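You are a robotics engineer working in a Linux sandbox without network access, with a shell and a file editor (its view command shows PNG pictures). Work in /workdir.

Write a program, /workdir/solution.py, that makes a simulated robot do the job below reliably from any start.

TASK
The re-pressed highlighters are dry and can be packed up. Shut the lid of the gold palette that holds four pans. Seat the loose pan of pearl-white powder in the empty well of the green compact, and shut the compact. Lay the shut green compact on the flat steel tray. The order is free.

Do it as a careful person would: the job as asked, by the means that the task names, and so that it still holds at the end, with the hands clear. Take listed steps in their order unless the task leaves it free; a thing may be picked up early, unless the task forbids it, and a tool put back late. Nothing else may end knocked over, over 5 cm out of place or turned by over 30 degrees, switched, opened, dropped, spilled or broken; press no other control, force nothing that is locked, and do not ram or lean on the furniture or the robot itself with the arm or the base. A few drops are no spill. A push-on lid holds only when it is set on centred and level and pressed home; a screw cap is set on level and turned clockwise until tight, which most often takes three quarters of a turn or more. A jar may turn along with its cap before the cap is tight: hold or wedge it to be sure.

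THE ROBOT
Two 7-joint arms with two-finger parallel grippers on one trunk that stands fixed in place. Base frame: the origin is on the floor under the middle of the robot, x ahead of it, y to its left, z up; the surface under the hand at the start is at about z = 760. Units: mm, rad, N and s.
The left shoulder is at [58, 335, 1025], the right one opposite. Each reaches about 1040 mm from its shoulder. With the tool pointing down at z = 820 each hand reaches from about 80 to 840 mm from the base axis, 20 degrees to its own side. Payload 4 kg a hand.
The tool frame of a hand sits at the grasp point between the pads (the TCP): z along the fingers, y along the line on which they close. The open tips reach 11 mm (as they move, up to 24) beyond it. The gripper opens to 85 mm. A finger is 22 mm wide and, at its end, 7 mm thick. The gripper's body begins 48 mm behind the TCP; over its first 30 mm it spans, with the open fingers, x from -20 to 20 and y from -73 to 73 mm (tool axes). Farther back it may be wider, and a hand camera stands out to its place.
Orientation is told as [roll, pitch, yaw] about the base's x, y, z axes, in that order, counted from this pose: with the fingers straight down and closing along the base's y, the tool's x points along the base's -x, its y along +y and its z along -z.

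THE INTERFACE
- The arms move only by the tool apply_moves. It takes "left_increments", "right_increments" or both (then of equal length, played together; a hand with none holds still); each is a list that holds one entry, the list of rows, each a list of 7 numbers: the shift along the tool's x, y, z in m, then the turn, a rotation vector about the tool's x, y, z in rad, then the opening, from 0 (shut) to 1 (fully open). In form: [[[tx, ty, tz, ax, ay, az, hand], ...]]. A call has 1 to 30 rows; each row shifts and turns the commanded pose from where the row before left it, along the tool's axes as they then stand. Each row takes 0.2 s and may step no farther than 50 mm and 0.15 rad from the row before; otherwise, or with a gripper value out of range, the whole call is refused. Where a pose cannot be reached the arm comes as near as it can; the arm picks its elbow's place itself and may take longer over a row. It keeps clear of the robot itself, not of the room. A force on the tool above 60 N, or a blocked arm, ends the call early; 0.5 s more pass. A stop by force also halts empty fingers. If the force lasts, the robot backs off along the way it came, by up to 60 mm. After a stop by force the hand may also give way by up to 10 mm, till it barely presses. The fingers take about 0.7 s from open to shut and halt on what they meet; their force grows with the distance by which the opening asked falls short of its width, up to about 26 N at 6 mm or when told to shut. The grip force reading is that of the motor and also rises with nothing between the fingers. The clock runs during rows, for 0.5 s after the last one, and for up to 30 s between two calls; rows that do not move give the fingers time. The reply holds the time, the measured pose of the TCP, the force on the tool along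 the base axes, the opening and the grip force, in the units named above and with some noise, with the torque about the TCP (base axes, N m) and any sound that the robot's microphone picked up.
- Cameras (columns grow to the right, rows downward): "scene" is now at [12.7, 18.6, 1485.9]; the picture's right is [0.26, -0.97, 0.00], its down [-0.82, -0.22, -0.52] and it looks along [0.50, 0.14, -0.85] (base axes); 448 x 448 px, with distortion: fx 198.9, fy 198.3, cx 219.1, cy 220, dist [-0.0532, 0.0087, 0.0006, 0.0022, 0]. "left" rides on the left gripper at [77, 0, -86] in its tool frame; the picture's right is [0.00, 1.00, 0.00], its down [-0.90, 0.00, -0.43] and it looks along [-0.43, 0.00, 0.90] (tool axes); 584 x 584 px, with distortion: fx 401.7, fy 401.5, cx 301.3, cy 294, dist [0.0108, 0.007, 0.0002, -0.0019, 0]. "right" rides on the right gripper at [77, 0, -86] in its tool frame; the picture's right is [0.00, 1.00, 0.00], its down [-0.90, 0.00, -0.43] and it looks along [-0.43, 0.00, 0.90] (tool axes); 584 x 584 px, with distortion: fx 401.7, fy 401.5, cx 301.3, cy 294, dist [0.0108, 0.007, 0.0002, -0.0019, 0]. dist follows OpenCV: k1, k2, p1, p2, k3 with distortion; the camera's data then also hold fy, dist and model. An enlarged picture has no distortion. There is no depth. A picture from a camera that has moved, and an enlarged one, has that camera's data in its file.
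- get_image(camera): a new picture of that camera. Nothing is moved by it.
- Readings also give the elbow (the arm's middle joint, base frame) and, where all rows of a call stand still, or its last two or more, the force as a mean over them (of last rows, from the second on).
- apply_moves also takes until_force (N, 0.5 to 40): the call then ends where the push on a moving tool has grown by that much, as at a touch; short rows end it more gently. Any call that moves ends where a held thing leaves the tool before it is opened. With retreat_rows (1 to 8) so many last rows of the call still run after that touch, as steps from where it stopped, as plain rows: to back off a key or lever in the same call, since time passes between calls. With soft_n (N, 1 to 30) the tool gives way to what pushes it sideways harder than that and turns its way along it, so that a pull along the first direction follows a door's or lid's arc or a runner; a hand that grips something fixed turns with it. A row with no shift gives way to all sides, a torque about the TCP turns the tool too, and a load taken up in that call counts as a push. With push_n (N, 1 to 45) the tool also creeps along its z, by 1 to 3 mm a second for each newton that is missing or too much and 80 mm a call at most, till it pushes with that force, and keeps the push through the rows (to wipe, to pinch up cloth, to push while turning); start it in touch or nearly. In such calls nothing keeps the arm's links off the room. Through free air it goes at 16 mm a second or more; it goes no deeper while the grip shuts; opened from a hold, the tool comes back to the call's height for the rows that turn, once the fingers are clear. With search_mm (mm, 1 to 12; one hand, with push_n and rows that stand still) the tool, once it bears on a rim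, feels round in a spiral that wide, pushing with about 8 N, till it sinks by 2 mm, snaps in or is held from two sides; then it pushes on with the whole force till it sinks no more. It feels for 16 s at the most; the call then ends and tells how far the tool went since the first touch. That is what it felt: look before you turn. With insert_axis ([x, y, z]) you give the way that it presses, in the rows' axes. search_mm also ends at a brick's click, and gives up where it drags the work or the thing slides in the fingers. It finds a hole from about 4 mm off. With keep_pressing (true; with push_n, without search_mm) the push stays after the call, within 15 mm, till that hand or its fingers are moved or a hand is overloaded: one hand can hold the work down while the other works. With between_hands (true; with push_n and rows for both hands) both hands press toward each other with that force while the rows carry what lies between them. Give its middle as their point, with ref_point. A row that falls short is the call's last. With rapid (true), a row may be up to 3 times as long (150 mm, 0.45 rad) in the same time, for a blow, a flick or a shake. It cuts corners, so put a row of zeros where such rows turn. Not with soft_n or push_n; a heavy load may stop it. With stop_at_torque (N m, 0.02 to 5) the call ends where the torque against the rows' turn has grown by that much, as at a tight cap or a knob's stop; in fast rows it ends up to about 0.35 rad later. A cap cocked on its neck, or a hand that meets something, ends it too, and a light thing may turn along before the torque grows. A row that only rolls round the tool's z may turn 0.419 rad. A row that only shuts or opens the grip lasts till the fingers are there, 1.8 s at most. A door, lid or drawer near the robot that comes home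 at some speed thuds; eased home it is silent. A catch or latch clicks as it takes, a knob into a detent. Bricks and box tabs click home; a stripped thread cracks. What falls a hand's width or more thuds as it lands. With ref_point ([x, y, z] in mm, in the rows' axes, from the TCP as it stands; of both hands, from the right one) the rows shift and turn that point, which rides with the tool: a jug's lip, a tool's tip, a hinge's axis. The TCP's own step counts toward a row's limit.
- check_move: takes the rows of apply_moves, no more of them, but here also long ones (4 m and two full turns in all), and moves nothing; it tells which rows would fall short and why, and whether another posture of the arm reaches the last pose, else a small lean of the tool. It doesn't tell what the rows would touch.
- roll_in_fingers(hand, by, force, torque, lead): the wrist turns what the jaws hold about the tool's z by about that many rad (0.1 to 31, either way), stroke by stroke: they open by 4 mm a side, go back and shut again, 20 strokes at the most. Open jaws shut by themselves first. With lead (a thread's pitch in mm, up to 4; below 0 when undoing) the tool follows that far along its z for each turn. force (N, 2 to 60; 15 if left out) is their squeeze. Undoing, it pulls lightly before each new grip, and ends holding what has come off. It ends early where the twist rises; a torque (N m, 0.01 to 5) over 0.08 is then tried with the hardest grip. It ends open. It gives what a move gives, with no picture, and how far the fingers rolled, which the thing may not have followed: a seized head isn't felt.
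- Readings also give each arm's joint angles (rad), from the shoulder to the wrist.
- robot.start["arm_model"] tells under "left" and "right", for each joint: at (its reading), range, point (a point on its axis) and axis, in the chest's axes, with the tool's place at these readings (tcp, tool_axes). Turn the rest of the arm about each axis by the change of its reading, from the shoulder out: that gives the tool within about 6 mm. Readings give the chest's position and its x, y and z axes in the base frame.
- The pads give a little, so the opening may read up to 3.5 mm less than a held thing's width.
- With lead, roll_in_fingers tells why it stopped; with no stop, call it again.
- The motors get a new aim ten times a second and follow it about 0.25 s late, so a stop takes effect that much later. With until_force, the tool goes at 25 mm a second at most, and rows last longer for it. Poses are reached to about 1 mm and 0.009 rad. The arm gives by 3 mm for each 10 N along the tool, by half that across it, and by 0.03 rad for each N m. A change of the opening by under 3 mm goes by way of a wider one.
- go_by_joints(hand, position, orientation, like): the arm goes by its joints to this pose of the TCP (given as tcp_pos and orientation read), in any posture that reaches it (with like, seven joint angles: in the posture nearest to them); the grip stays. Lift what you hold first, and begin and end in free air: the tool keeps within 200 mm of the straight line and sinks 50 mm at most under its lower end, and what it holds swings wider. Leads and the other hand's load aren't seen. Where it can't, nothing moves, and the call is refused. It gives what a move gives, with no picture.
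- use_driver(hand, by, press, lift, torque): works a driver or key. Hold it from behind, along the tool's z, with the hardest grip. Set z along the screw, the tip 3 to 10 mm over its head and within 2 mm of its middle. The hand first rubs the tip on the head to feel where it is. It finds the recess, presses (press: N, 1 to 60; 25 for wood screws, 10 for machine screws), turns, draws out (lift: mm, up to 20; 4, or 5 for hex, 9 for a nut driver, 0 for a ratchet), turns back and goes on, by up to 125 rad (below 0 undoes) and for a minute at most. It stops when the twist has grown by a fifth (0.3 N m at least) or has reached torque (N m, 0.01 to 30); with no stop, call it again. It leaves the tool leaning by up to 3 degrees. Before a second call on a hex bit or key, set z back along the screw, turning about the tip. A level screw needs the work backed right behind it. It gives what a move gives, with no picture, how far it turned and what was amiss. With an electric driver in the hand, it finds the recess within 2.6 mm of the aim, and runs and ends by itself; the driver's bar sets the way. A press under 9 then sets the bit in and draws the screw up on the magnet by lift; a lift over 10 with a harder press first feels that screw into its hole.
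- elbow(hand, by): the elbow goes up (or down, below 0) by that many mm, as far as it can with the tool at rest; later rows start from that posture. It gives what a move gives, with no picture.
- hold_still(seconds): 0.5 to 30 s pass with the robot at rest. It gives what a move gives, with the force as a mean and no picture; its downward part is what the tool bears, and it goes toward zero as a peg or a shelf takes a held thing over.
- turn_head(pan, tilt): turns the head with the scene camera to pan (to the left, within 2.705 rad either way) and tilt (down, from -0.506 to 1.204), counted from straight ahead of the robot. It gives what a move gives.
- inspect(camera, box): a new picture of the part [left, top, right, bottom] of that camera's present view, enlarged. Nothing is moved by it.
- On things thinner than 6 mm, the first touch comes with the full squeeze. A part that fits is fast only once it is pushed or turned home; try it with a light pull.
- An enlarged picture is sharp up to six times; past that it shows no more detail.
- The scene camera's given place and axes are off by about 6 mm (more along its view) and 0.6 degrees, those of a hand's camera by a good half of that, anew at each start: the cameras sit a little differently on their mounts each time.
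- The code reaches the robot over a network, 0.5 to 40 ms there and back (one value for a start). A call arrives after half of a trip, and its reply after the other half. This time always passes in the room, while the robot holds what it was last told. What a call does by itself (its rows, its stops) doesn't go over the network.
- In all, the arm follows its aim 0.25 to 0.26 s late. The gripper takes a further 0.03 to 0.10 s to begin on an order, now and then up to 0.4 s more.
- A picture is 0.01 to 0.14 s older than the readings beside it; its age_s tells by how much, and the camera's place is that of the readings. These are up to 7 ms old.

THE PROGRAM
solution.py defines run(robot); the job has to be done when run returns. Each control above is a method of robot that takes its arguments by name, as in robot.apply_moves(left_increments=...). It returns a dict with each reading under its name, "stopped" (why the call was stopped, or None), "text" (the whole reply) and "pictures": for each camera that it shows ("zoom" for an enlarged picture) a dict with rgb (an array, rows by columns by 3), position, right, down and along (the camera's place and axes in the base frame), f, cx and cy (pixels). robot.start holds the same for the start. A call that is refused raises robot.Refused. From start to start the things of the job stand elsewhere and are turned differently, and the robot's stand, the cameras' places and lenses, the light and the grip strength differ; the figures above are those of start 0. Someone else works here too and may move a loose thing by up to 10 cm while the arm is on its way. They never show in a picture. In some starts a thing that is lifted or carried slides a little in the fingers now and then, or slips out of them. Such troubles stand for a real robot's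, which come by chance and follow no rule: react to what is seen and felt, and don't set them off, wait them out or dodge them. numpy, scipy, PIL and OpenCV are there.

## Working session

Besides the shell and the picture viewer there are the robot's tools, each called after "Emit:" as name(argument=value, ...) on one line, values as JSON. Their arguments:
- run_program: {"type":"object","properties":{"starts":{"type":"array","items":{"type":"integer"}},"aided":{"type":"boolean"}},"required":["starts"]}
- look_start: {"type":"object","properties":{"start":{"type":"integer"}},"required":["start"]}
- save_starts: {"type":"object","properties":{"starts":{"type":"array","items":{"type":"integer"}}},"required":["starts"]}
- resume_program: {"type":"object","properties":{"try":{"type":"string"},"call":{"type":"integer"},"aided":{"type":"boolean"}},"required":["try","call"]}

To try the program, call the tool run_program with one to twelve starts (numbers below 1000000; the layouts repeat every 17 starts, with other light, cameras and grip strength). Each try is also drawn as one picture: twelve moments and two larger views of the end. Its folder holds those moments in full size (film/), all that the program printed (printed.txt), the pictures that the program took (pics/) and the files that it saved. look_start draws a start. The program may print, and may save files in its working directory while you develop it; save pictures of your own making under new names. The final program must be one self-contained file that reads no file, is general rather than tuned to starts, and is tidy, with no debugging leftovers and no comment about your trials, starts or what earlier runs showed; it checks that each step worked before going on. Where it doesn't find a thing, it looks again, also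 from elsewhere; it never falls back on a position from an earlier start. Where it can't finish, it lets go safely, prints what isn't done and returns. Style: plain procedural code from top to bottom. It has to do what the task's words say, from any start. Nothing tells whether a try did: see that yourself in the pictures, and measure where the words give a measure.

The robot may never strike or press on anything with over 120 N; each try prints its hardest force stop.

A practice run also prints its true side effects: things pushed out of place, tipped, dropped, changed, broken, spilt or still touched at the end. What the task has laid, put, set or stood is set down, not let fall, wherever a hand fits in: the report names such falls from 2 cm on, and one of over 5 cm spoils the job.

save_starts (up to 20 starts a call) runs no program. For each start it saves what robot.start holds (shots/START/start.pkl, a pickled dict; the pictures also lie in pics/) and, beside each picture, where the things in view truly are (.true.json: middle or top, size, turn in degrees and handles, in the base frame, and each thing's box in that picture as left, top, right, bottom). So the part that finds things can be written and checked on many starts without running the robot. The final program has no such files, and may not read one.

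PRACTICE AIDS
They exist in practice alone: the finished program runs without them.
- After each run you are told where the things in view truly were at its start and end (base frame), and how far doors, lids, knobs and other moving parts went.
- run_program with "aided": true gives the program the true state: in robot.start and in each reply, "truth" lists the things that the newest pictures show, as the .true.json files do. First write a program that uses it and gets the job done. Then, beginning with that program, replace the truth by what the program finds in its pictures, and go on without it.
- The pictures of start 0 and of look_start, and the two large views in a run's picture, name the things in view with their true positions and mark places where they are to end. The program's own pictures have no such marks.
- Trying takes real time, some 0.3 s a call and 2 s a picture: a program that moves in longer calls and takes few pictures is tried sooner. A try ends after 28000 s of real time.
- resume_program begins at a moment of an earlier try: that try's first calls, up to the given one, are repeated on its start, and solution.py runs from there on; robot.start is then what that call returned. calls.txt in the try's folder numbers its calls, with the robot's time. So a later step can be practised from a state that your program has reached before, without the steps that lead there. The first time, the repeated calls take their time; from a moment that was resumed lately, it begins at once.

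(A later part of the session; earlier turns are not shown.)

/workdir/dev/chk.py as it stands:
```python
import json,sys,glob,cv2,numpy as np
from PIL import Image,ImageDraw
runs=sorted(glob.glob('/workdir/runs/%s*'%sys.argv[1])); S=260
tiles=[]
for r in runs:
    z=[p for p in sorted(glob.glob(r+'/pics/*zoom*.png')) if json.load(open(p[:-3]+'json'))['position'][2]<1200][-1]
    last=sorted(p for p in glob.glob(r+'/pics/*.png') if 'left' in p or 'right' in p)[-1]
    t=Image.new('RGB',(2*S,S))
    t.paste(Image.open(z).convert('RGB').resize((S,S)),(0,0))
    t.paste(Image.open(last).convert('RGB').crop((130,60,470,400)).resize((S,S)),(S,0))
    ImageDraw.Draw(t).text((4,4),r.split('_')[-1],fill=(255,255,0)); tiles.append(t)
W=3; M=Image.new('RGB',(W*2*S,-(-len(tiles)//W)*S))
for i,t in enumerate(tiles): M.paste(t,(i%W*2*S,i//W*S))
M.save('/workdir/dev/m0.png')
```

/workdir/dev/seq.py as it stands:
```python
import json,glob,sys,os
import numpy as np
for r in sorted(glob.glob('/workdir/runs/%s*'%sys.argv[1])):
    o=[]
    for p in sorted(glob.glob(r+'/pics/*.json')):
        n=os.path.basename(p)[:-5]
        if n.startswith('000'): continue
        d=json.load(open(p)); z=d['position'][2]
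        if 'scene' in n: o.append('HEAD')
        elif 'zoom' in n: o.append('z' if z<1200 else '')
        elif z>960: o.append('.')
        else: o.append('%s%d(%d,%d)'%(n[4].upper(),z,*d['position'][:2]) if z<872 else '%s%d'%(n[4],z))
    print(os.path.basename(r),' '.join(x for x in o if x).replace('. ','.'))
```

Emit:
run_program(starts=[87,88,89,90,92,93,95,96,97,100,101,108])

```text
start 87: the program ran to its end; ended at 445 s after 188 calls; force stops 0; side effects: none; picture: runs/025_start87/film.png
truly, at the start (base frame, mm): palette lid middle [790.0, 13.0, 804.0], turned to 105.0 degrees (shut 0.0, open 180.0); pearl highlighter pan middle [506.0, -409.0, 762.0], turned -21.0 degrees; well of the compact top [568.0, -203.0, 763.0], turned 175.0 degrees; compact lid middle [565.0, -241.0, 792.0], turned to 110.1 degrees (shut 0.0, open 110.0); powder compact middle [568.0, -203.0, 764.0], turned 175.0 degrees; drying tray top [470.0, 193.0, 761.0], turned 127.0 degrees; drying tray middle [470.0, 193.0, 764.0], turned 127.0 degrees; pan tamper middle [800.0, -345.0, 789.0], turned -75.0 degrees; paper towel middle [773.0, -205.0, 761.0], its own corners [[752.0, -127.0, 764.0], [697.0, -233.0, 760.0], [795.0, -283.0, 760.0], [849.0, -176.0, 761.0]], 100% lying open; peach highlighter pan middle [742.0, 55.0, 771.0], turned -87.0 degrees; copper highlighter pan middle [773.0, 56.0, 771.0], turned -87.0 degrees; lipstick cap middle [785.0, 185.0, 775.0], turned 86.0 degrees; highlighter palette middle [788.0, 57.0, 770.0], turned -87.0 degrees; ribbed hand towel middle [798.0, 100.0, 763.0], its own corners [[655.0, 273.0, 763.0], [665.0, -76.0, 763.0], [924.0, -88.0, 763.0], [920.0, 284.0, 763.0]], 100% lying open; bronze highlighter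 pan middle [803.0, 58.0, 771.0], turned -87.0 degrees
truly, at the end (base frame, mm): palette lid middle [788.0, 57.0, 776.0], turned to -0.0 degrees (shut 0.0, open 180.0); pearl highlighter pan middle [468.0, 194.0, 766.0], turned -54.0 degrees; well of the compact top [468.0, 194.0, 764.0], turned 126.0 degrees; compact lid middle [468.0, 194.0, 772.0], turned to 0.0 degrees (shut 0.0, open 110.0); powder compact middle [468.0, 194.0, 765.0], turned 126.0 degrees; drying tray top [470.0, 193.0, 761.0], turned 126.0 degrees; sticky note middle [500.0, 600.0, 760.0], its own corners [[462.0, 635.0, 760.0], [465.0, 562.0, 760.0], [538.0, 565.0, 760.0], [535.0, 638.0, 760.0]], 100% lying open; sticky note middle [500.0, 700.0, 760.0], its own corners [[461.0, 734.0, 760.0], [466.0, 661.0, 760.0], [539.0, 666.0, 760.0], [534.0, 739.0, 760.0]], 100% lying open; sponge middle [690.0, -600.0, 776.0]
truly, parts that move: palette lid turns from 0 (shut) to 180 (open) degrees: 105 at the start, -0 to 105 on the way, -0 at the end; compact lid turns from 0 (shut) to 110 (open) degrees: 110.1 at the start, -0 to 110.2 on the way, 0 at the end; compact lid turns from 0 (shut) to 110 (open) degrees: 110.1 at the start, 60.7 to 110.2 on the way, 60.7 at the end; compact lid turns from 0 (shut) to 110 (open) degrees: -0 at the start, -0 to -0 on the way, -0 at the end; dial turns from 0 (shut) to 355 (open) degrees: 0 at the start, 0 to 0 on the way, 0 at the end; compact lid turns from 0 (shut) to 110 (open) degrees: 110.4 at the start, 110.4 to 110.4 on the way, 110.4 at the end; compact lid turns from 0 (shut) to 110 (open) degrees: 60.7 at the start, 60.7 to 60.7 on the way, 60.7 at the end; compact lid turns from 0 (shut) to 110 (open) degrees: -0 at the start, -0 to -0 on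 the way, 0 at the end

start 88: the program ran to its end; ended at 557 s after 241 calls; force stops 0; side effects: none; picture: runs/025_start88/film.png
truly, at the start (base frame, mm): palette lid middle [740.0, 63.0, 804.0], turned to 105.0 degrees (shut 0.0, open 180.0); pearl highlighter pan middle [518.0, -341.0, 762.0], turned -11.0 degrees; well of the compact top [518.0, -226.0, 763.0], turned -141.0 degrees; compact lid middle [542.0, -256.0, 792.0], turned to 110.1 degrees (shut 0.0, open 110.0); powder compact middle [518.0, -226.0, 764.0], turned -141.0 degrees; drying tray top [416.0, 341.0, 761.0], turned -65.0 degrees; sticky note middle [450.0, 650.0, 760.0], its own corners [[412.0, 685.0, 760.0], [415.0, 612.0, 760.0], [488.0, 615.0, 760.0], [485.0, 688.0, 760.0]], 100% lying open; sticky note middle [450.0, 750.0, 760.0], its own corners [[411.0, 784.0, 760.0], [416.0, 711.0, 760.0], [489.0, 716.0, 760.0], [484.0, 789.0, 760.0]], 100% lying open; pan tamper middle [750.0, -295.0, 789.0], turned -75.0 degrees; digital scale tare button middle [629.0, 760.0, 779.0], slid to -0.0 (shut 0.0, open 2.0); paper towel middle [723.0, -155.0, 761.0], its own corners [[702.0, -77.0, 764.0], [647.0, -183.0, 760.0], [745.0, -233.0, 760.0], [799.0, -127.0, 761.0]], 100% lying open; drying tray middle [416.0, 341.0, 764.0], turned -65.0 degrees; sponge middle [640.0, -550.0, 776.0]; face cloth middle [760.0, 485.0, 773.0], its own corners [[623.0, 625.0, 768.0], [627.0, 361.0, 767.0], [893.0, 363.0, 775.0], [890.0, 609.0, 775.0]], 100% lying open; porcelain mixing dish middle [795.0, -450.0, 775.0], turned -90.0 degrees; digital scale middle [715.0, 815.0, 769.0], turned -90.0 degrees
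truly, at the end (base frame, mm): palette lid middle [738.0, 107.0, 776.0], turned to -0.0 degrees (shut 0.0, open 180.0); well of the compact top [415.0, 341.0, 764.0], turned 115.0 degrees; compact lid middle [416.0, 341.0, 772.0], turned to 0.0 degrees (shut 0.0, open 110.0); powder compact middle [415.0, 341.0, 765.0], turned 115.0 degrees; drying tray top [416.0, 341.0, 761.0], turned -65.0 degrees; sticky note middle [450.0, 650.0, 760.0], its own corners [[412.0, 685.0, 760.0], [415.0, 612.0, 760.0], [488.0, 615.0, 760.0], [485.0, 688.0, 760.0]], 100% lying open; sticky note middle [450.0, 750.0, 760.0], its own corners [[411.0, 784.0, 760.0], [416.0, 711.0, 760.0], [489.0, 716.0, 760.0], [484.0, 789.0, 760.0]], 100% lying open; drying tray middle [416.0, 341.0, 764.0], turned -65.0 degrees; sponge middle [640.0, -550.0, 776.0]
truly, parts that move: palette lid turns from 0 (shut) to 180 (open) degrees: 105 at the start, -0 to 105 on the way, -0 at the end; compact lid turns from 0 (shut) to 110 (open) degrees: 110.1 at the start, -0 to 110.1 on the way, 0 at the end; digital scale tare button slides from 0 (shut) to 2 (open) mm: -0 at the start, -0 to -0 on the way, -0 at the end; compact lid turns from 0 (shut) to 110 (open) degrees: 110.1 at the start, 110.1 to 110.2 on the way, 110.2 at the end; compact lid turns from 0 (shut) to 110 (open) degrees: -0 at the start, -0 to -0 on the way, -0 at the end; dial turns from 0 (shut) to 355 (open) degrees: 0 at the start, 0 to 0 on the way, 0 at the end; compact lid turns from 0 (shut) to 110 (open) degrees: 110.3 at the start, 110.3 to 110.3 on the way, 110.3 at the end; compact lid turns from 0 (shut) to 110 (open) degrees: -0 at the start, -0 to -0 on the way, -0 at the end

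start 89: the program ran to its end; ended at 831 s after 387 calls; force stops 0; side effects: none; picture: runs/025_start89/film.png
truly, at the start (base frame, mm): palette lid middle [790.0, 63.0, 804.0], turned to 105.0 degrees (shut 0.0, open 180.0); pearl highlighter pan middle [544.0, -299.0, 762.0], turned -20.0 degrees; well of the compact top [542.0, 25.0, 763.0], turned -59.0 degrees; compact lid middle [575.0, 45.0, 792.0], turned to 110.1 degrees (shut 0.0, open 110.0); powder compact middle [542.0, 25.0, 764.0], turned -59.0 degrees; drying tray top [444.0, 207.0, 761.0], turned -118.0 degrees; drying tray middle [444.0, 207.0, 764.0], turned -118.0 degrees; silicone applicator brush middle [792.0, 269.0, 769.0], turned 0.0 degrees; lipstick cap middle [785.0, 235.0, 775.0], turned 86.0 degrees; makeup spatula middle [786.0, 285.0, 767.0], turned -1.0 degrees; peach highlighter pan middle [742.0, 104.0, 771.0], turned -87.0 degrees; lipstick middle [819.0, 232.0, 775.0], turned 86.0 degrees; copper highlighter pan middle [773.0, 106.0, 771.0], turned -87.0 degrees; ribbed hand towel middle [798.0, 150.0, 763.0], its own corners [[655.0, 323.0, 763.0], [665.0, -26.0, 763.0], [924.0, -38.0, 763.0], [920.0, 333.0, 763.0]], 100% lying open; highlighter palette middle [788.0, 107.0, 770.0], turned -87.0 degrees; face cloth middle [810.0, 485.0, 773.0], its own corners [[673.0, 625.0, 768.0], [677.0, 361.0, 767.0], [943.0, 363.0, 775.0], [940.0, 609.0, 775.0]], 100% lying open
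truly, at the end (base frame, mm): palette lid middle [788.0, 107.0, 776.0], turned to -0.0 degrees (shut 0.0, open 180.0); pearl highlighter pan middle [445.0, 206.0, 766.0], turned 63.0 degrees; well of the compact top [445.0, 208.0, 764.0], turned 63.0 degrees; compact lid middle [445.0, 207.0, 772.0], turned to 0.0 degrees (shut 0.0, open 110.0); powder compact middle [445.0, 208.0, 765.0], turned 63.0 degrees; drying tray top [444.0, 207.0, 761.0], turned -118.0 degrees; sticky note middle [500.0, 650.0, 760.0], its own corners [[462.0, 685.0, 760.0], [465.0, 612.0, 760.0], [538.0, 614.0, 760.0], [535.0, 688.0, 760.0]], 100% lying open; sticky note middle [500.0, 750.0, 760.0], its own corners [[461.0, 784.0, 760.0], [466.0, 711.0, 760.0], [539.0, 716.0, 760.0], [534.0, 789.0, 760.0]], 100% lying open; sponge middle [690.0, -550.0, 776.0]
truly, parts that move: palette lid turns from 0 (shut) to 180 (open) degrees: 105 at the start, -0 to 105 on the way, -0 at the end; compact lid turns from 0 (shut) to 110 (open) degrees: 110.1 at the start, -0 to 110.3 on the way, 0 at the end; digital scale tare button slides from 0 (shut) to 2 (open) mm: -0 at the start, -0 to -0 on the way, -0 at the end; compact lid turns from 0 (shut) to 110 (open) degrees: 110.1 at the start, 110.1 to 110.2 on the way, 110.2 at the end; compact lid turns from 0 (shut) to 110 (open) degrees: -0 at the start, -0 to -0 on the way, -0 at the end; dial turns from 0 (shut) to 355 (open) degrees: 0 at the start, 0 to 0 on the way, 0 at the end; compact lid turns from 0 (shut) to 110 (open) degrees: -0 at the start, -0 to -0 on the way, -0 at the end; compact lid turns from 0 (shut) to 110 (open) degrees: 110.2 at the start, 110.2 to 110.2 on the way, 110.2 at the end

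start 90: the program ran to its end; ended at 591 s after 254 calls; force stops 0; side effects: none; picture: runs/025_start90/film.png
truly, at the start (base frame, mm): palette lid middle [790.0, -37.0, 804.0], turned to 105.0 degrees (shut 0.0, open 180.0); pearl highlighter pan middle [462.0, -473.0, 762.0], turned 104.0 degrees; well of the compact top [607.0, -251.0, 763.0], turned -20.0 degrees; compact lid middle [620.0, -215.0, 792.0], turned to 110.1 degrees (shut 0.0, open 110.0); powder compact middle [607.0, -251.0, 764.0], turned -20.0 degrees; drying tray top [533.0, -20.0, 761.0], turned -99.0 degrees; drying tray middle [533.0, -20.0, 764.0], turned -99.0 degrees; peach highlighter pan middle [742.0, 4.0, 771.0], turned -87.0 degrees; sponge middle [690.0, -650.0, 776.0]; pan tamper middle [800.0, -395.0, 789.0], turned -75.0 degrees; copper highlighter pan middle [773.0, 6.0, 771.0], turned -87.0 degrees; highlighter palette middle [788.0, 7.0, 770.0], turned -87.0 degrees; lipstick cap middle [785.0, 135.0, 775.0], turned 86.0 degrees; bronze highlighter pan middle [803.0, 8.0, 771.0], turned -87.0 degrees; ribbed hand towel middle [798.0, 50.0, 763.0], its own corners [[655.0, 223.0, 763.0], [665.0, -126.0, 763.0], [924.0, -138.0, 763.0], [920.0, 233.0, 763.0]], 100% lying open; paper towel middle [773.0, -255.0, 761.0], its own corners [[752.0, -177.0, 764.0], [697.0, -283.0, 760.0], [795.0, -333.0, 760.0], [849.0, -227.0, 761.0]], 100% lying open
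truly, at the end (base frame, mm): palette lid middle [787.0, 7.0, 776.0], turned to -0.0 degrees (shut 0.0, open 180.0); pearl highlighter pan middle [532.0, -21.0, 766.0], turned 81.0 degrees; well of the compact top [533.0, -20.0, 764.0], turned -99.0 degrees; compact lid middle [533.0, -20.0, 772.0], turned to 0.0 degrees (shut 0.0, open 110.0); powder compact middle [533.0, -20.0, 765.0], turned -99.0 degrees; drying tray top [533.0, -20.0, 761.0], turned -99.0 degrees; sticky note middle [500.0, 650.0, 760.0], its own corners [[461.0, 684.0, 760.0], [466.0, 611.0, 760.0], [539.0, 616.0, 760.0], [534.0, 689.0, 760.0]], 100% lying open; sticky note middle [500.0, 550.0, 760.0], its own corners [[462.0, 585.0, 760.0], [465.0, 512.0, 760.0], [538.0, 514.0, 760.0], [535.0, 588.0, 760.0]], 100% lying open; sponge middle [690.0, -650.0, 776.0]
truly, parts that move: palette lid turns from 0 (shut) to 180 (open) degrees: 105 at the start, -0 to 105 on the way, -0 at the end; compact lid turns from 0 (shut) to 110 (open) degrees: 110.1 at the start, -0 to 110.2 on the way, 0 at the end; digital scale tare button slides from 0 (shut) to 2 (open) mm: -0 at the start, -0 to -0 on the way, -0 at the end; compact lid turns from 0 (shut) to 110 (open) degrees: 110.1 at the start, 110.1 to 110.2 on the way, 110.2 at the end; compact lid turns from 0 (shut) to 110 (open) degrees: -0 at the start, -0 to -0 on the way, -0 at the end; dial turns from 0 (shut) to 355 (open) degrees: 0 at the start, 0 to 0 on the way, 0 at the end; compact lid turns from 0 (shut) to 110 (open) degrees: 59 at the start, 59 to 59 on the way, 59 at the end; compact lid turns from 0 (shut) to 110 (open) degrees: 6.3 at the start, 6.3 to 6.3 on the way, 6.3 at the end

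start 92: the program ran to its end; ended at 511 s after 212 calls; force stops 0; side effects: none; picture: runs/025_start92/film.png
truly, at the start (base frame, mm): palette lid middle [840.0, 13.0, 804.0], turned to 105.0 degrees (shut 0.0, open 180.0); pearl highlighter pan middle [461.0, -337.0, 762.0], turned 155.0 degrees; well of the compact top [507.0, -188.0, 763.0], turned -105.0 degrees; compact lid middle [544.0, -198.0, 792.0], turned to 110.1 degrees (shut 0.0, open 110.0); powder compact middle [507.0, -188.0, 764.0], turned -105.0 degrees; drying tray top [506.0, 59.0, 761.0], turned -143.0 degrees; drying tray middle [506.0, 59.0, 764.0], turned -143.0 degrees; peach highlighter pan middle [792.0, 55.0, 771.0], turned -87.0 degrees; copper highlighter pan middle [823.0, 56.0, 771.0], turned -87.0 degrees; highlighter palette middle [838.0, 57.0, 770.0], turned -87.0 degrees; lipstick cap middle [835.0, 185.0, 775.0], turned 86.0 degrees; ribbed hand towel middle [848.0, 100.0, 763.0], its own corners [[705.0, 273.0, 763.0], [715.0, -76.0, 763.0], [974.0, -88.0, 763.0], [970.0, 284.0, 763.0]], 100% lying open; bronze highlighter pan middle [853.0, 58.0, 771.0], turned -87.0 degrees; silicone applicator brush middle [842.0, 219.0, 769.0], turned 0.0 degrees; makeup spatula middle [835.0, 235.0, 767.0], turned -1.0 degrees; sponge middle [740.0, -600.0, 776.0]
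truly, at the end (base frame, mm): palette lid middle [838.0, 57.0, 776.0], turned to -0.0 degrees (shut 0.0, open 180.0); pearl highlighter pan middle [507.0, 60.0, 766.0], turned -143.0 degrees; well of the compact top [506.0, 60.0, 764.0], turned -143.0 degrees; compact lid middle [505.0, 61.0, 772.0], turned to 0.1 degrees (shut 0.0, open 110.0); powder compact middle [506.0, 60.0, 765.0], turned -143.0 degrees; drying tray top [506.0, 59.0, 761.0], turned -143.0 degrees; sticky note middle [550.0, 600.0, 760.0], its own corners [[512.0, 635.0, 760.0], [515.0, 562.0, 760.0], [588.0, 565.0, 760.0], [585.0, 638.0, 760.0]], 100% lying open; sticky note middle [550.0, 700.0, 760.0], its own corners [[511.0, 734.0, 760.0], [516.0, 661.0, 760.0], [589.0, 666.0, 760.0], [584.0, 739.0, 760.0]], 100% lying open
truly, parts that move: palette lid turns from 0 (shut) to 180 (open) degrees: 105 at the start, -0 to 105 on the way, -0 at the end; compact lid turns from 0 (shut) to 110 (open) degrees: 110.1 at the start, -0 to 110.3 on the way, 0.1 at the end

start 93: the program ran to its end; ended at 480 s after 204 calls; force stops 0; side effects: none; picture: runs/025_start93/film.png
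truly, at the start (base frame, mm): palette lid middle [840.0, 13.0, 804.0], turned to 105.0 degrees (shut 0.0, open 180.0); pearl highlighter pan middle [444.0, -369.0, 762.0], turned -150.0 degrees; well of the compact top [470.0, 35.0, 763.0], turned 147.0 degrees; compact lid middle [449.0, 3.0, 792.0], turned to 110.1 degrees (shut 0.0, open 110.0); powder compact middle [470.0, 35.0, 764.0], turned 147.0 degrees; drying tray top [494.0, 334.0, 761.0], turned 126.0 degrees; drying tray middle [494.0, 334.0, 764.0], turned 126.0 degrees; lipstick cap middle [835.0, 185.0, 775.0], turned 86.0 degrees; peach highlighter pan middle [792.0, 55.0, 771.0], turned -87.0 degrees; silicone applicator brush middle [842.0, 219.0, 769.0], turned 0.0 degrees; makeup spatula middle [835.0, 235.0, 767.0], turned -1.0 degrees
truly, at the end (base frame, mm): palette lid middle [837.0, 57.0, 776.0], turned to -0.0 degrees (shut 0.0, open 180.0); pearl highlighter pan middle [495.0, 333.0, 766.0], turned 125.0 degrees; well of the compact top [494.0, 333.0, 764.0], turned 125.0 degrees; compact lid middle [494.0, 333.0, 772.0], turned to 0.0 degrees (shut 0.0, open 110.0); powder compact middle [494.0, 333.0, 765.0], turned 125.0 degrees; drying tray top [494.0, 334.0, 761.0], turned 126.0 degrees; sticky note middle [550.0, 600.0, 760.0], its own corners [[512.0, 635.0, 760.0], [515.0, 562.0, 760.0], [588.0, 565.0, 760.0], [585.0, 638.0, 760.0]], 100% lying open; sticky note middle [550.0, 700.0, 760.0], its own corners [[511.0, 734.0, 760.0], [516.0, 661.0, 760.0], [589.0, 666.0, 760.0], [584.0, 739.0, 760.0]], 100% lying open; drying tray middle [494.0, 334.0, 764.0], turned 126.0 degrees
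truly, parts that move: palette lid turns from 0 (shut) to 180 (open) degrees: 105 at the start, -0 to 105 on the way, -0 at the end; compact lid turns from 0 (shut) to 110 (open) degrees: 110.1 at the start, -0 to 110.3 on the way, 0 at the end

start 95: the program ran to its end; ended at 587 s after 284 calls; force stops 0; side effects: none; picture: runs/025_start95/film.png
truly, at the start (base frame, mm): palette lid middle [740.0, 13.0, 804.0], turned to 105.0 degrees (shut 0.0, open 180.0); pearl highlighter pan middle [385.0, 28.0, 762.0], turned -95.0 degrees; well of the compact top [431.0, 125.0, 763.0], turned 37.0 degrees; compact lid middle [408.0, 156.0, 792.0], turned to 110.1 degrees (shut 0.0, open 110.0); powder compact middle [431.0, 125.0, 764.0], turned 37.0 degrees; drying tray top [414.0, 314.0, 761.0], turned 86.0 degrees; drying tray middle [414.0, 314.0, 764.0], turned 86.0 degrees; sticky note middle [450.0, 600.0, 760.0], its own corners [[412.0, 635.0, 760.0], [415.0, 562.0, 760.0], [488.0, 565.0, 760.0], [485.0, 638.0, 760.0]], 100% lying open; face cloth middle [760.0, 435.0, 773.0], its own corners [[623.0, 575.0, 768.0], [627.0, 311.0, 767.0], [893.0, 313.0, 775.0], [890.0, 559.0, 775.0]], 100% lying open; face cloth middle [767.0, 424.0, 763.0], its own corners [[626.0, 554.0, 763.0], [640.0, 292.0, 763.0], [911.0, 308.0, 763.0], [898.0, 554.0, 763.0]], 100% lying open; peach highlighter pan middle [692.0, 54.0, 771.0], turned -87.0 degrees; face cloth middle [780.0, 422.0, 768.0], its own corners [[641.0, 553.0, 768.0], [659.0, 292.0, 769.0], [925.0, 306.0, 768.0], [909.0, 552.0, 768.0]], 100% lying open; paper towel middle [723.0, -205.0, 761.0], its own corners [[702.0, -127.0, 764.0], [647.0, -233.0, 760.0], [745.0, -283.0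, 760.0], [799.0, -177.0, 761.0]], 100% lying open; copper highlighter pan middle [723.0, 56.0, 771.0], turned -87.0 degrees; makeup spatula middle [736.0, 235.0, 767.0], turned -1.0 degrees; sticky note middle [450.0, 700.0, 760.0], its own corners [[411.0, 734.0, 760.0], [416.0, 661.0, 760.0], [489.0, 666.0, 760.0], [484.0, 739.0, 760.0]], 100% lying open
truly, at the end (base frame, mm): palette lid middle [738.0, 57.0, 776.0], turned to -0.0 degrees (shut 0.0, open 180.0); pearl highlighter pan middle [418.0, 314.0, 766.0], turned -95.0 degrees; well of the compact top [418.0, 314.0, 764.0], turned 85.0 degrees; compact lid middle [418.0, 314.0, 772.0], turned to -0.0 degrees (shut 0.0, open 110.0); powder compact middle [418.0, 314.0, 765.0], turned 85.0 degrees; drying tray top [414.0, 314.0, 761.0], turned 86.0 degrees; sticky note middle [450.0, 600.0, 760.0], its own corners [[412.0, 635.0, 760.0], [415.0, 562.0, 760.0], [488.0, 565.0, 760.0], [485.0, 638.0, 760.0]], 100% lying open; sticky note middle [450.0, 700.0, 760.0], its own corners [[411.0, 734.0, 760.0], [416.0, 661.0, 760.0], [489.0, 666.0, 760.0], [484.0, 739.0, 760.0]], 100% lying open; drying tray middle [414.0, 314.0, 764.0], turned 86.0 degrees; sponge middle [640.0, -600.0, 776.0]
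truly, parts that move: palette lid turns from 0 (shut) to 180 (open) degrees: 105 at the start, -0 to 105 on the way, -0 at the end; compact lid turns from 0 (shut) to 110 (open) degrees: 110.1 at the start, -0 to 110.3 on the way, -0 at the end; digital scale tare button slides from 0 (shut) to 2 (open) mm: -0 at the start, -0 to -0 on the way, -0 at the end

start 96: the program ran to its end; ended at 497 s after 203 calls; force stops 0; side effects: none; picture: runs/025_start96/film.png
truly, at the start (base frame, mm): palette lid middle [790.0, 13.0, 804.0], turned to 105.0 degrees (shut 0.0, open 180.0); pearl highlighter pan middle [464.0, -291.0, 762.0], turned 42.0 degrees; well of the compact top [419.0, 37.0, 763.0], turned -107.0 degrees; compact lid middle [456.0, 26.0, 792.0], turned to 110.1 degrees (shut 0.0, open 110.0); powder compact middle [419.0, 37.0, 764.0], turned -107.0 degrees; drying tray top [495.0, 379.0, 761.0], turned 114.0 degrees; drying tray middle [495.0, 379.0, 764.0], turned 114.0 degrees; paper towel middle [773.0, -205.0, 761.0], its own corners [[752.0, -127.0, 764.0], [697.0, -233.0, 760.0], [795.0, -283.0, 760.0], [849.0, -177.0, 761.0]], 100% lying open; pan tamper middle [800.0, -345.0, 789.0], turned -75.0 degrees; peach highlighter pan middle [742.0, 54.0, 771.0], turned -87.0 degrees; copper highlighter pan middle [773.0, 56.0, 771.0], turned -87.0 degrees; highlighter palette middle [788.0, 57.0, 770.0], turned -87.0 degrees; bronze highlighter pan middle [803.0, 58.0, 771.0], turned -87.0 degrees; silicone applicator brush middle [792.0, 219.0, 769.0], turned 0.0 degrees; lipstick cap middle [785.0, 185.0, 775.0], turned 86.0 degrees; makeup spatula middle [786.0, 235.0, 767.0], turned -1.0 degrees
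truly, at the end (base frame, mm): palette lid middle [788.0, 57.0, 776.0], turned to -0.0 degrees (shut 0.0, open 180.0); pearl highlighter pan middle [492.0, 378.0, 766.0], turned 114.0 degrees; well of the compact top [492.0, 379.0, 764.0], turned -66.0 degrees; compact lid middle [492.0, 378.0, 772.0], turned to -0.0 degrees (shut 0.0, open 110.0); powder compact middle [492.0, 379.0, 765.0], turned -66.0 degrees; drying tray top [495.0, 379.0, 761.0], turned 114.0 degrees; sticky note middle [500.0, 600.0, 760.0], its own corners [[462.0, 635.0, 760.0], [465.0, 562.0, 760.0], [538.0, 564.0, 760.0], [535.0, 638.0, 760.0]], 100% lying open; sticky note middle [500.0, 700.0, 760.0], its own corners [[461.0, 734.0, 760.0], [466.0, 661.0, 760.0], [539.0, 666.0, 760.0], [534.0, 739.0, 760.0]], 100% lying open; drying tray middle [495.0, 379.0, 764.0], turned 114.0 degrees; sponge middle [690.0, -600.0, 776.0]
truly, parts that move: palette lid turns from 0 (shut) to 180 (open) degrees: 105 at the start, -0 to 105 on the way, -0 at the end; compact lid turns from 0 (shut) to 110 (open) degrees: 110.1 at the start, -0 to 110.5 on the way, -0 at the end; digital scale tare button slides from 0 (shut) to 2 (open) mm: -0 at the start, -0 to -0 on the way, -0 at the end

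start 97: the program ran to its end; ended at 475 s after 198 calls; force stops 0; side effects: none; picture: runs/025_start97/film.png
truly, at the start (base frame, mm): palette lid middle [790.0, 13.0, 804.0], turned to 105.0 degrees (shut 0.0, open 180.0); pearl highlighter pan middle [450.0, -265.0, 762.0], turned 127.0 degrees; well of the compact top [479.0, 21.0, 763.0], turned -53.0 degrees; compact lid middle [510.0, 44.0, 792.0], turned to 110.1 degrees (shut 0.0, open 110.0); powder compact middle [479.0, 21.0, 764.0], turned -53.0 degrees; drying tray top [433.0, 205.0, 761.0], turned 177.0 degrees; drying tray middle [433.0, 205.0, 764.0], turned 177.0 degrees; lipstick cap middle [785.0, 185.0, 775.0], turned 86.0 degrees; paper towel middle [773.0, -205.0, 761.0], its own corners [[752.0, -127.0, 764.0], [697.0, -233.0, 760.0], [795.0, -283.0, 760.0], [849.0, -177.0, 761.0]], 100% lying open; silicone applicator brush middle [792.0, 219.0, 769.0], turned 0.0 degrees; peach highlighter pan middle [742.0, 54.0, 771.0], turned -87.0 degrees; makeup spatula middle [786.0, 235.0, 767.0], turned -1.0 degrees; copper highlighter pan middle [773.0, 56.0, 771.0], turned -87.0 degrees; lipstick middle [819.0, 182.0, 775.0], turned 86.0 degrees; ribbed hand towel middle [798.0, 100.0, 763.0], its own corners [[655.0, 273.0, 763.0], [665.0, -76.0, 763.0], [924.0, -88.0, 763.0], [920.0, 283.0, 763.0]], 100% lying open; highlighter palette middle [788.0, 57.0, 770.0], turned -87.0 degrees
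truly, at the end (base frame, mm): palette lid middle [787.0, 57.0, 776.0], turned to -0.0 degrees (shut 0.0, open 180.0); pearl highlighter pan middle [431.0, 205.0, 766.0], turned 177.0 degrees; well of the compact top [431.0, 205.0, 764.0], turned -3.0 degrees; compact lid middle [431.0, 205.0, 772.0], turned to 0.0 degrees (shut 0.0, open 110.0); powder compact middle [431.0, 205.0, 765.0], turned -3.0 degrees; drying tray top [433.0, 205.0, 761.0], turned 177.0 degrees; sticky note middle [500.0, 600.0, 760.0], its own corners [[462.0, 635.0, 760.0], [465.0, 562.0, 760.0], [538.0, 564.0, 760.0], [535.0, 638.0, 760.0]], 100% lying open; sticky note middle [500.0, 700.0, 760.0], its own corners [[461.0, 734.0, 760.0], [466.0, 661.0, 760.0], [539.0, 666.0, 760.0], [534.0, 739.0, 760.0]], 100% lying open; sponge middle [690.0, -600.0, 776.0]
truly, parts that move: palette lid turns from 0 (shut) to 180 (open) degrees: 105 at the start, -0 to 105 on the way, -0 at the end; compact lid turns from 0 (shut) to 110 (open) degrees: 110.1 at the start, -0 to 110.3 on the way, 0 at the end; digital scale tare button slides from 0 (shut) to 2 (open) mm: -0 at the start, -0 to -0 on the way, -0 at the end

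start 100: the program ran to its end; ended at 470 s after 194 calls; force stops 0; side effects: none; picture: runs/025_start100/film.png
truly, at the start (base frame, mm): palette lid middle [740.0, 63.0, 804.0], turned to 105.0 degrees (shut 0.0, open 180.0); pearl highlighter pan middle [464.0, -137.0, 762.0], turned -51.0 degrees; well of the compact top [450.0, -5.0, 763.0], turned -173.0 degrees; compact lid middle [454.0, -43.0, 792.0], turned to 110.1 degrees (shut 0.0, open 110.0); powder compact middle [450.0, -5.0, 764.0], turned -173.0 degrees; drying tray top [457.0, 298.0, 761.0], turned 142.0 degrees; drying tray middle [457.0, 298.0, 764.0], turned 142.0 degrees; paper towel middle [723.0, -155.0, 761.0], its own corners [[702.0, -77.0, 764.0], [647.0, -183.0, 760.0], [745.0, -233.0, 760.0], [799.0, -127.0, 761.0]], 100% lying open; pan tamper middle [750.0, -295.0, 789.0], turned -75.0 degrees; peach highlighter pan middle [692.0, 104.0, 771.0], turned -87.0 degrees; copper highlighter pan middle [723.0, 106.0, 771.0], turned -87.0 degrees; highlighter palette middle [738.0, 107.0, 770.0], turned -87.0 degrees; bronze highlighter pan middle [753.0, 108.0, 771.0], turned -87.0 degrees; lipstick cap middle [735.0, 235.0, 775.0], turned 86.0 degrees; silicone applicator brush middle [742.0, 269.0, 769.0], turned 0.0 degrees; makeup spatula middle [736.0, 285.0, 767.0], turned -1.0 degrees
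truly, at the end (base frame, mm): palette lid middle [738.0, 107.0, 776.0], turned to -0.0 degrees (shut 0.0, open 180.0); pearl highlighter pan middle [457.0, 300.0, 766.0], turned -37.0 degrees; well of the compact top [457.0, 299.0, 764.0], turned 143.0 degrees; compact lid middle [457.0, 299.0, 772.0], turned to 0.0 degrees (shut 0.0, open 110.0); powder compact middle [457.0, 299.0, 765.0], turned 143.0 degrees; drying tray top [457.0, 298.0, 761.0], turned 142.0 degrees; sticky note middle [450.0, 650.0, 760.0], its own corners [[412.0, 685.0, 760.0], [415.0, 612.0, 760.0], [488.0, 615.0, 760.0], [485.0, 688.0, 760.0]], 100% lying open; sticky note middle [450.0, 750.0, 760.0], its own corners [[411.0, 784.0, 760.0], [416.0, 711.0, 760.0], [489.0, 716.0, 760.0], [484.0, 789.0, 760.0]], 100% lying open; sponge middle [640.0, -550.0, 776.0]; drying tray middle [457.0, 298.0, 764.0], turned 142.0 degrees
truly, parts that move: palette lid turns from 0 (shut) to 180 (open) degrees: 105 at the start, -0 to 105 on the way, -0 at the end; compact lid turns from 0 (shut) to 110 (open) degrees: 110.1 at the start, -0 to 110.3 on the way, 0 at the end; digital scale tare button slides from 0 (shut) to 2 (open) mm: -0 at the start, -0 to -0 on the way, -0 at the end

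start 101: the program ran to its end; ended at 555 s after 247 calls; force stops 0; side effects: none; picture: runs/025_start101/film.png
truly, at the start (base frame, mm): palette lid middle [740.0, 63.0, 804.0], turned to 105.0 degrees (shut 0.0, open 180.0); pearl highlighter pan middle [597.0, -323.0, 762.0], turned 11.0 degrees; well of the compact top [493.0, -279.0, 763.0], turned 40.0 degrees; compact lid middle [468.0, -249.0, 792.0], turned to 110.1 degrees (shut 0.0, open 110.0); powder compact middle [493.0, -279.0, 764.0], turned 40.0 degrees; drying tray top [470.0, 455.0, 761.0], turned -122.0 degrees; peach highlighter pan middle [692.0, 105.0, 771.0], turned -87.0 degrees; copper highlighter pan middle [723.0, 106.0, 771.0], turned -87.0 degrees; lipstick cap middle [735.0, 235.0, 775.0], turned 86.0 degrees; highlighter palette middle [738.0, 107.0, 770.0], turned -87.0 degrees; ribbed hand towel middle [748.0, 150.0, 763.0], its own corners [[605.0, 323.0, 763.0], [615.0, -26.0, 763.0], [874.0, -38.0, 763.0], [870.0, 334.0, 763.0]], 100% lying open; silicone applicator brush middle [742.0, 269.0, 769.0], turned 0.0 degrees; bronze highlighter pan middle [753.0, 108.0, 771.0], turned -87.0 degrees; makeup spatula middle [735.0, 285.0, 767.0], turned -1.0 degrees; lipstick middle [769.0, 233.0, 775.0], turned 86.0 degrees; champagne highlighter pan middle [783.0, 109.0, 771.0], turned -87.0 degrees
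truly, at the end (base frame, mm): palette lid middle [738.0, 107.0, 776.0], turned to -0.0 degrees (shut 0.0, open 180.0); well of the compact top [469.0, 454.0, 764.0], turned 57.0 degrees; compact lid middle [469.0, 454.0, 772.0], turned to 0.0 degrees (shut 0.0, open 110.0); powder compact middle [469.0, 454.0, 765.0], turned 57.0 degrees; drying tray top [470.0, 455.0, 761.0], turned -122.0 degrees; sticky note middle [450.0, 650.0, 760.0], its own corners [[412.0, 685.0, 760.0], [415.0, 612.0, 760.0], [488.0, 615.0, 760.0], [485.0, 688.0, 760.0]], 100% lying open; sticky note middle [450.0, 750.0, 760.0], its own corners [[411.0, 784.0, 760.0], [416.0, 711.0, 760.0], [489.0, 716.0, 760.0], [484.0, 789.0, 760.0]], 100% lying open; drying tray middle [470.0, 455.0, 764.0], turned -122.0 degrees; sponge middle [640.0, -550.0, 776.0]
truly, parts that move: palette lid turns from 0 (shut) to 180 (open) degrees: 105 at the start, -0 to 105 on the way, -0 at the end; compact lid turns from 0 (shut) to 110 (open) degrees: 110.1 at the start, -0 to 110.2 on the way, 0 at the end; digital scale tare button slides from 0 (shut) to 2 (open) mm: -0 at the start, -0 to -0 on the way, -0 at the end; compact lid turns from 0 (shut) to 110 (open) degrees: 110.1 at the start, 110.1 to 110.2 on the way, 110.2 at the end; compact lid turns from 0 (shut) to 110 (open) degrees: -0 at the start, -0 to -0 on the way, -0 at the end; dial turns from 0 (shut) to 355 (open) degrees: 0 at the start, 0 to 0 on the way, 0 at the end; compact lid turns from 0 (shut) to 110 (open) degrees: 110.2 at the start, 110.2 to 110.2 on the way, 110.2 at the end; compact lid turns from 0 (shut) to 110 (open) degrees: 110.3 at the start, 110.3 to 110.3 on the way, 110.3 at the end

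start 108: the program ran to its end; ended at 686 s after 308 calls; force stops 0; side effects: none; picture: runs/025_start108/film.png
truly, at the start (base frame, mm): palette lid middle [790.0, 63.0, 804.0], turned to 105.0 degrees (shut 0.0, open 180.0); pearl highlighter pan middle [547.0, -273.0, 762.0], turned 127.0 degrees; well of the compact top [519.0, 56.0, 763.0], turned -116.0 degrees; compact lid middle [554.0, 39.0, 792.0], turned to 110.1 degrees (shut 0.0, open 110.0); powder compact middle [519.0, 56.0, 764.0], turned -116.0 degrees; drying tray top [495.0, 447.0, 761.0], turned -73.0 degrees; drying tray middle [495.0, 447.0, 764.0], turned -73.0 degrees; makeup spatula middle [786.0, 285.0, 767.0], turned -1.0 degrees; silicone applicator brush middle [792.0, 269.0, 769.0], turned 0.0 degrees; lipstick cap middle [785.0, 235.0, 775.0], turned 86.0 degrees; face cloth middle [810.0, 485.0, 773.0], its own corners [[673.0, 625.0, 768.0], [677.0, 361.0, 767.0], [943.0, 363.0, 775.0], [940.0, 609.0, 775.0]], 100% lying open; lipstick middle [819.0, 232.0, 775.0], turned 86.0 degrees; face cloth middle [817.0, 474.0, 763.0], its own corners [[676.0, 604.0, 763.0], [690.0, 342.0, 763.0], [961.0, 358.0, 763.0], [948.0, 604.0, 763.0]], 100% lying open; face cloth middle [830.0, 472.0, 768.0], its own corners [[691.0, 603.0, 768.0], [709.0, 342.0, 769.0], [975.0, 356.0, 768.0], [959.0, 602.0, 768.0]], 100% lying open; paper towel middle [773.0, -155.0, 761.0], its own corners [[752.0, -77.0, 764.0], [697.0, -183.0, 760.0], [795.0, -233.0, 760.0], [849.0, -127.0, 761.0]], 100% lying open; peach highlighter pan middle [742.0, 104.0, 771.0], turned -87.0 degrees
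truly, at the end (base frame, mm): palette lid middle [788.0, 107.0, 776.0], turned to -0.0 degrees (shut 0.0, open 180.0); pearl highlighter pan middle [494.0, 447.0, 766.0], turned -73.0 degrees; well of the compact top [495.0, 447.0, 764.0], turned -72.0 degrees; compact lid middle [494.0, 447.0, 772.0], turned to -0.0 degrees (shut 0.0, open 110.0); powder compact middle [495.0, 447.0, 765.0], turned -72.0 degrees; drying tray top [495.0, 447.0, 761.0], turned -73.0 degrees; sticky note middle [500.0, 650.0, 760.0], its own corners [[462.0, 685.0, 760.0], [465.0, 612.0, 760.0], [538.0, 614.0, 760.0], [535.0, 688.0, 760.0]], 100% lying open; drying tray middle [495.0, 447.0, 764.0], turned -73.0 degrees; sticky note middle [500.0, 750.0, 760.0], its own corners [[461.0, 784.0, 760.0], [466.0, 711.0, 760.0], [539.0, 716.0, 760.0], [534.0, 789.0, 760.0]], 100% lying open; sponge middle [690.0, -550.0, 776.0]
truly, parts that move: palette lid turns from 0 (shut) to 180 (open) degrees: 105 at the start, -0 to 105 on the way, -0 at the end; compact lid turns from 0 (shut) to 110 (open) degrees: 110.1 at the start, -0 to 110.5 on the way, -0 at the end; digital scale tare button slides from 0 (shut) to 2 (open) mm: -0 at the start, -0 to -0 on the way, -0 at the end; compact lid turns from 0 (shut) to 110 (open) degrees: 110.1 at the start, 110.1 to 110.1 on the way, 110.1 at the end; compact lid turns from 0 (shut) to 110 (open) degrees: -0 at the start, -0 to -0 on the way, -0 at the end; dial turns from 0 (shut) to 355 (open) degrees: 0 at the start, 0 to 0 on the way, 0 at the end
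```

```bash
cd /workdir/dev; md5sum ../solution.py final_v2.py; wc -c ../runs/025_*/printed.txt; python3 seq.py 025; python3 chk.py 025
```

```text
caa5e7050053eb47e28e4dfe5ade124e  ../solution.py
caa5e7050053eb47e28e4dfe5ade124e  final_v2.py
0 ../runs/025_start100/printed.txt
0 ../runs/025_start101/printed.txt
0 ../runs/025_start108/printed.txt
0 ../runs/025_start87/printed.txt
0 ../runs/025_start88/printed.txt
0 ../runs/025_start89/printed.txt
0 ../runs/025_start90/printed.txt
0 ../runs/025_start92/printed.txt
0 ../runs/025_start93/printed.txt
0 ../runs/025_start95/printed.txt
0 ../runs/025_start96/printed.txt
0 ../runs/025_start97/printed.txt
0 total
025_start100 HEAD ..........r929 z r878 R867(524,-88) r883 z ....r931 z .............l930 l874 L862(460,-81) l887 ....
025_start101 HEAD ..........r932 z r877 .....r930 z r878 R868(715,-445) r883 z ....r930 z .............HEAD r931 r875 R863(543,-333) ....l930 l875 L862(478,-75) l888 ....
025_start108 HEAD ..........r930 z r878 R868(608,-227) ....r929 z r877 R867(505,-85) ....r932 z r878 R867(443,-31) r884 z ....l930 z .............l929 l874 L862(588,23) ....l930 l875 L862(588,23) l890 ....
025_start87 HEAD ..........r930 z r878 R868(533,-336) r884 z ....r930 z .............r930 r874 R862(573,-123) r888 ....
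025_start88 HEAD ..........r931 z r877 R868(532,-266) r882 z ....r930 z .............HEAD r930 r875 R862(569,-281) ....l930 l873 L862(478,-74) l888 ....
025_start89 HEAD ..........r931 z r879 R868(570,-227) ....r931 z r879 R868(472,-104) ....HEAD l931 l874 L861(472,-14) ....r930 z r877 R869(594,0) ....r929 z r877 ....r931 z r878 R867(661,-24) ....r931 z r879 R868(668,-112) r884 z ....r930 z .............r930 r875 R862(478,-256) r888 ....
025_start90 HEAD ..........r930 z r878 .....r930 z r878 R868(367,-395) ....r931 z r878 R868(447,-383) r884 z ....r929 z .............r929 r875 R862(634,-180) r889 ....
025_start92 HEAD ..........r930 z r880 ....r931 z r879 R867(527,-337) r882 z ....r930 z .............r931 r875 R862(582,-208) r890 ....
025_start93 HEAD ..........r931 z r878 R867(405,-302) r883 z ....l929 z .............l930 l876 L862(432,-30) l889 ....
025_start95 HEAD ..........l928 z l878 L867(462,21) l884 z ....l929 z .............l931 l875 L861(478,62) ....l929 l874 L861(479,61) ....l932 l875 L862(478,61) .....l931 l874 L862(486,172) l889 ....
025_start96 HEAD ..........r931 z r878 R867(414,-234) r884 z ....l930 z .............l929 l874 L862(492,13) l887 ....
025_start97 HEAD ..........r929 z r877 R868(388,-311) r883 z ....l931 z .............l930 l875 L861(418,-25) l889 ....
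```

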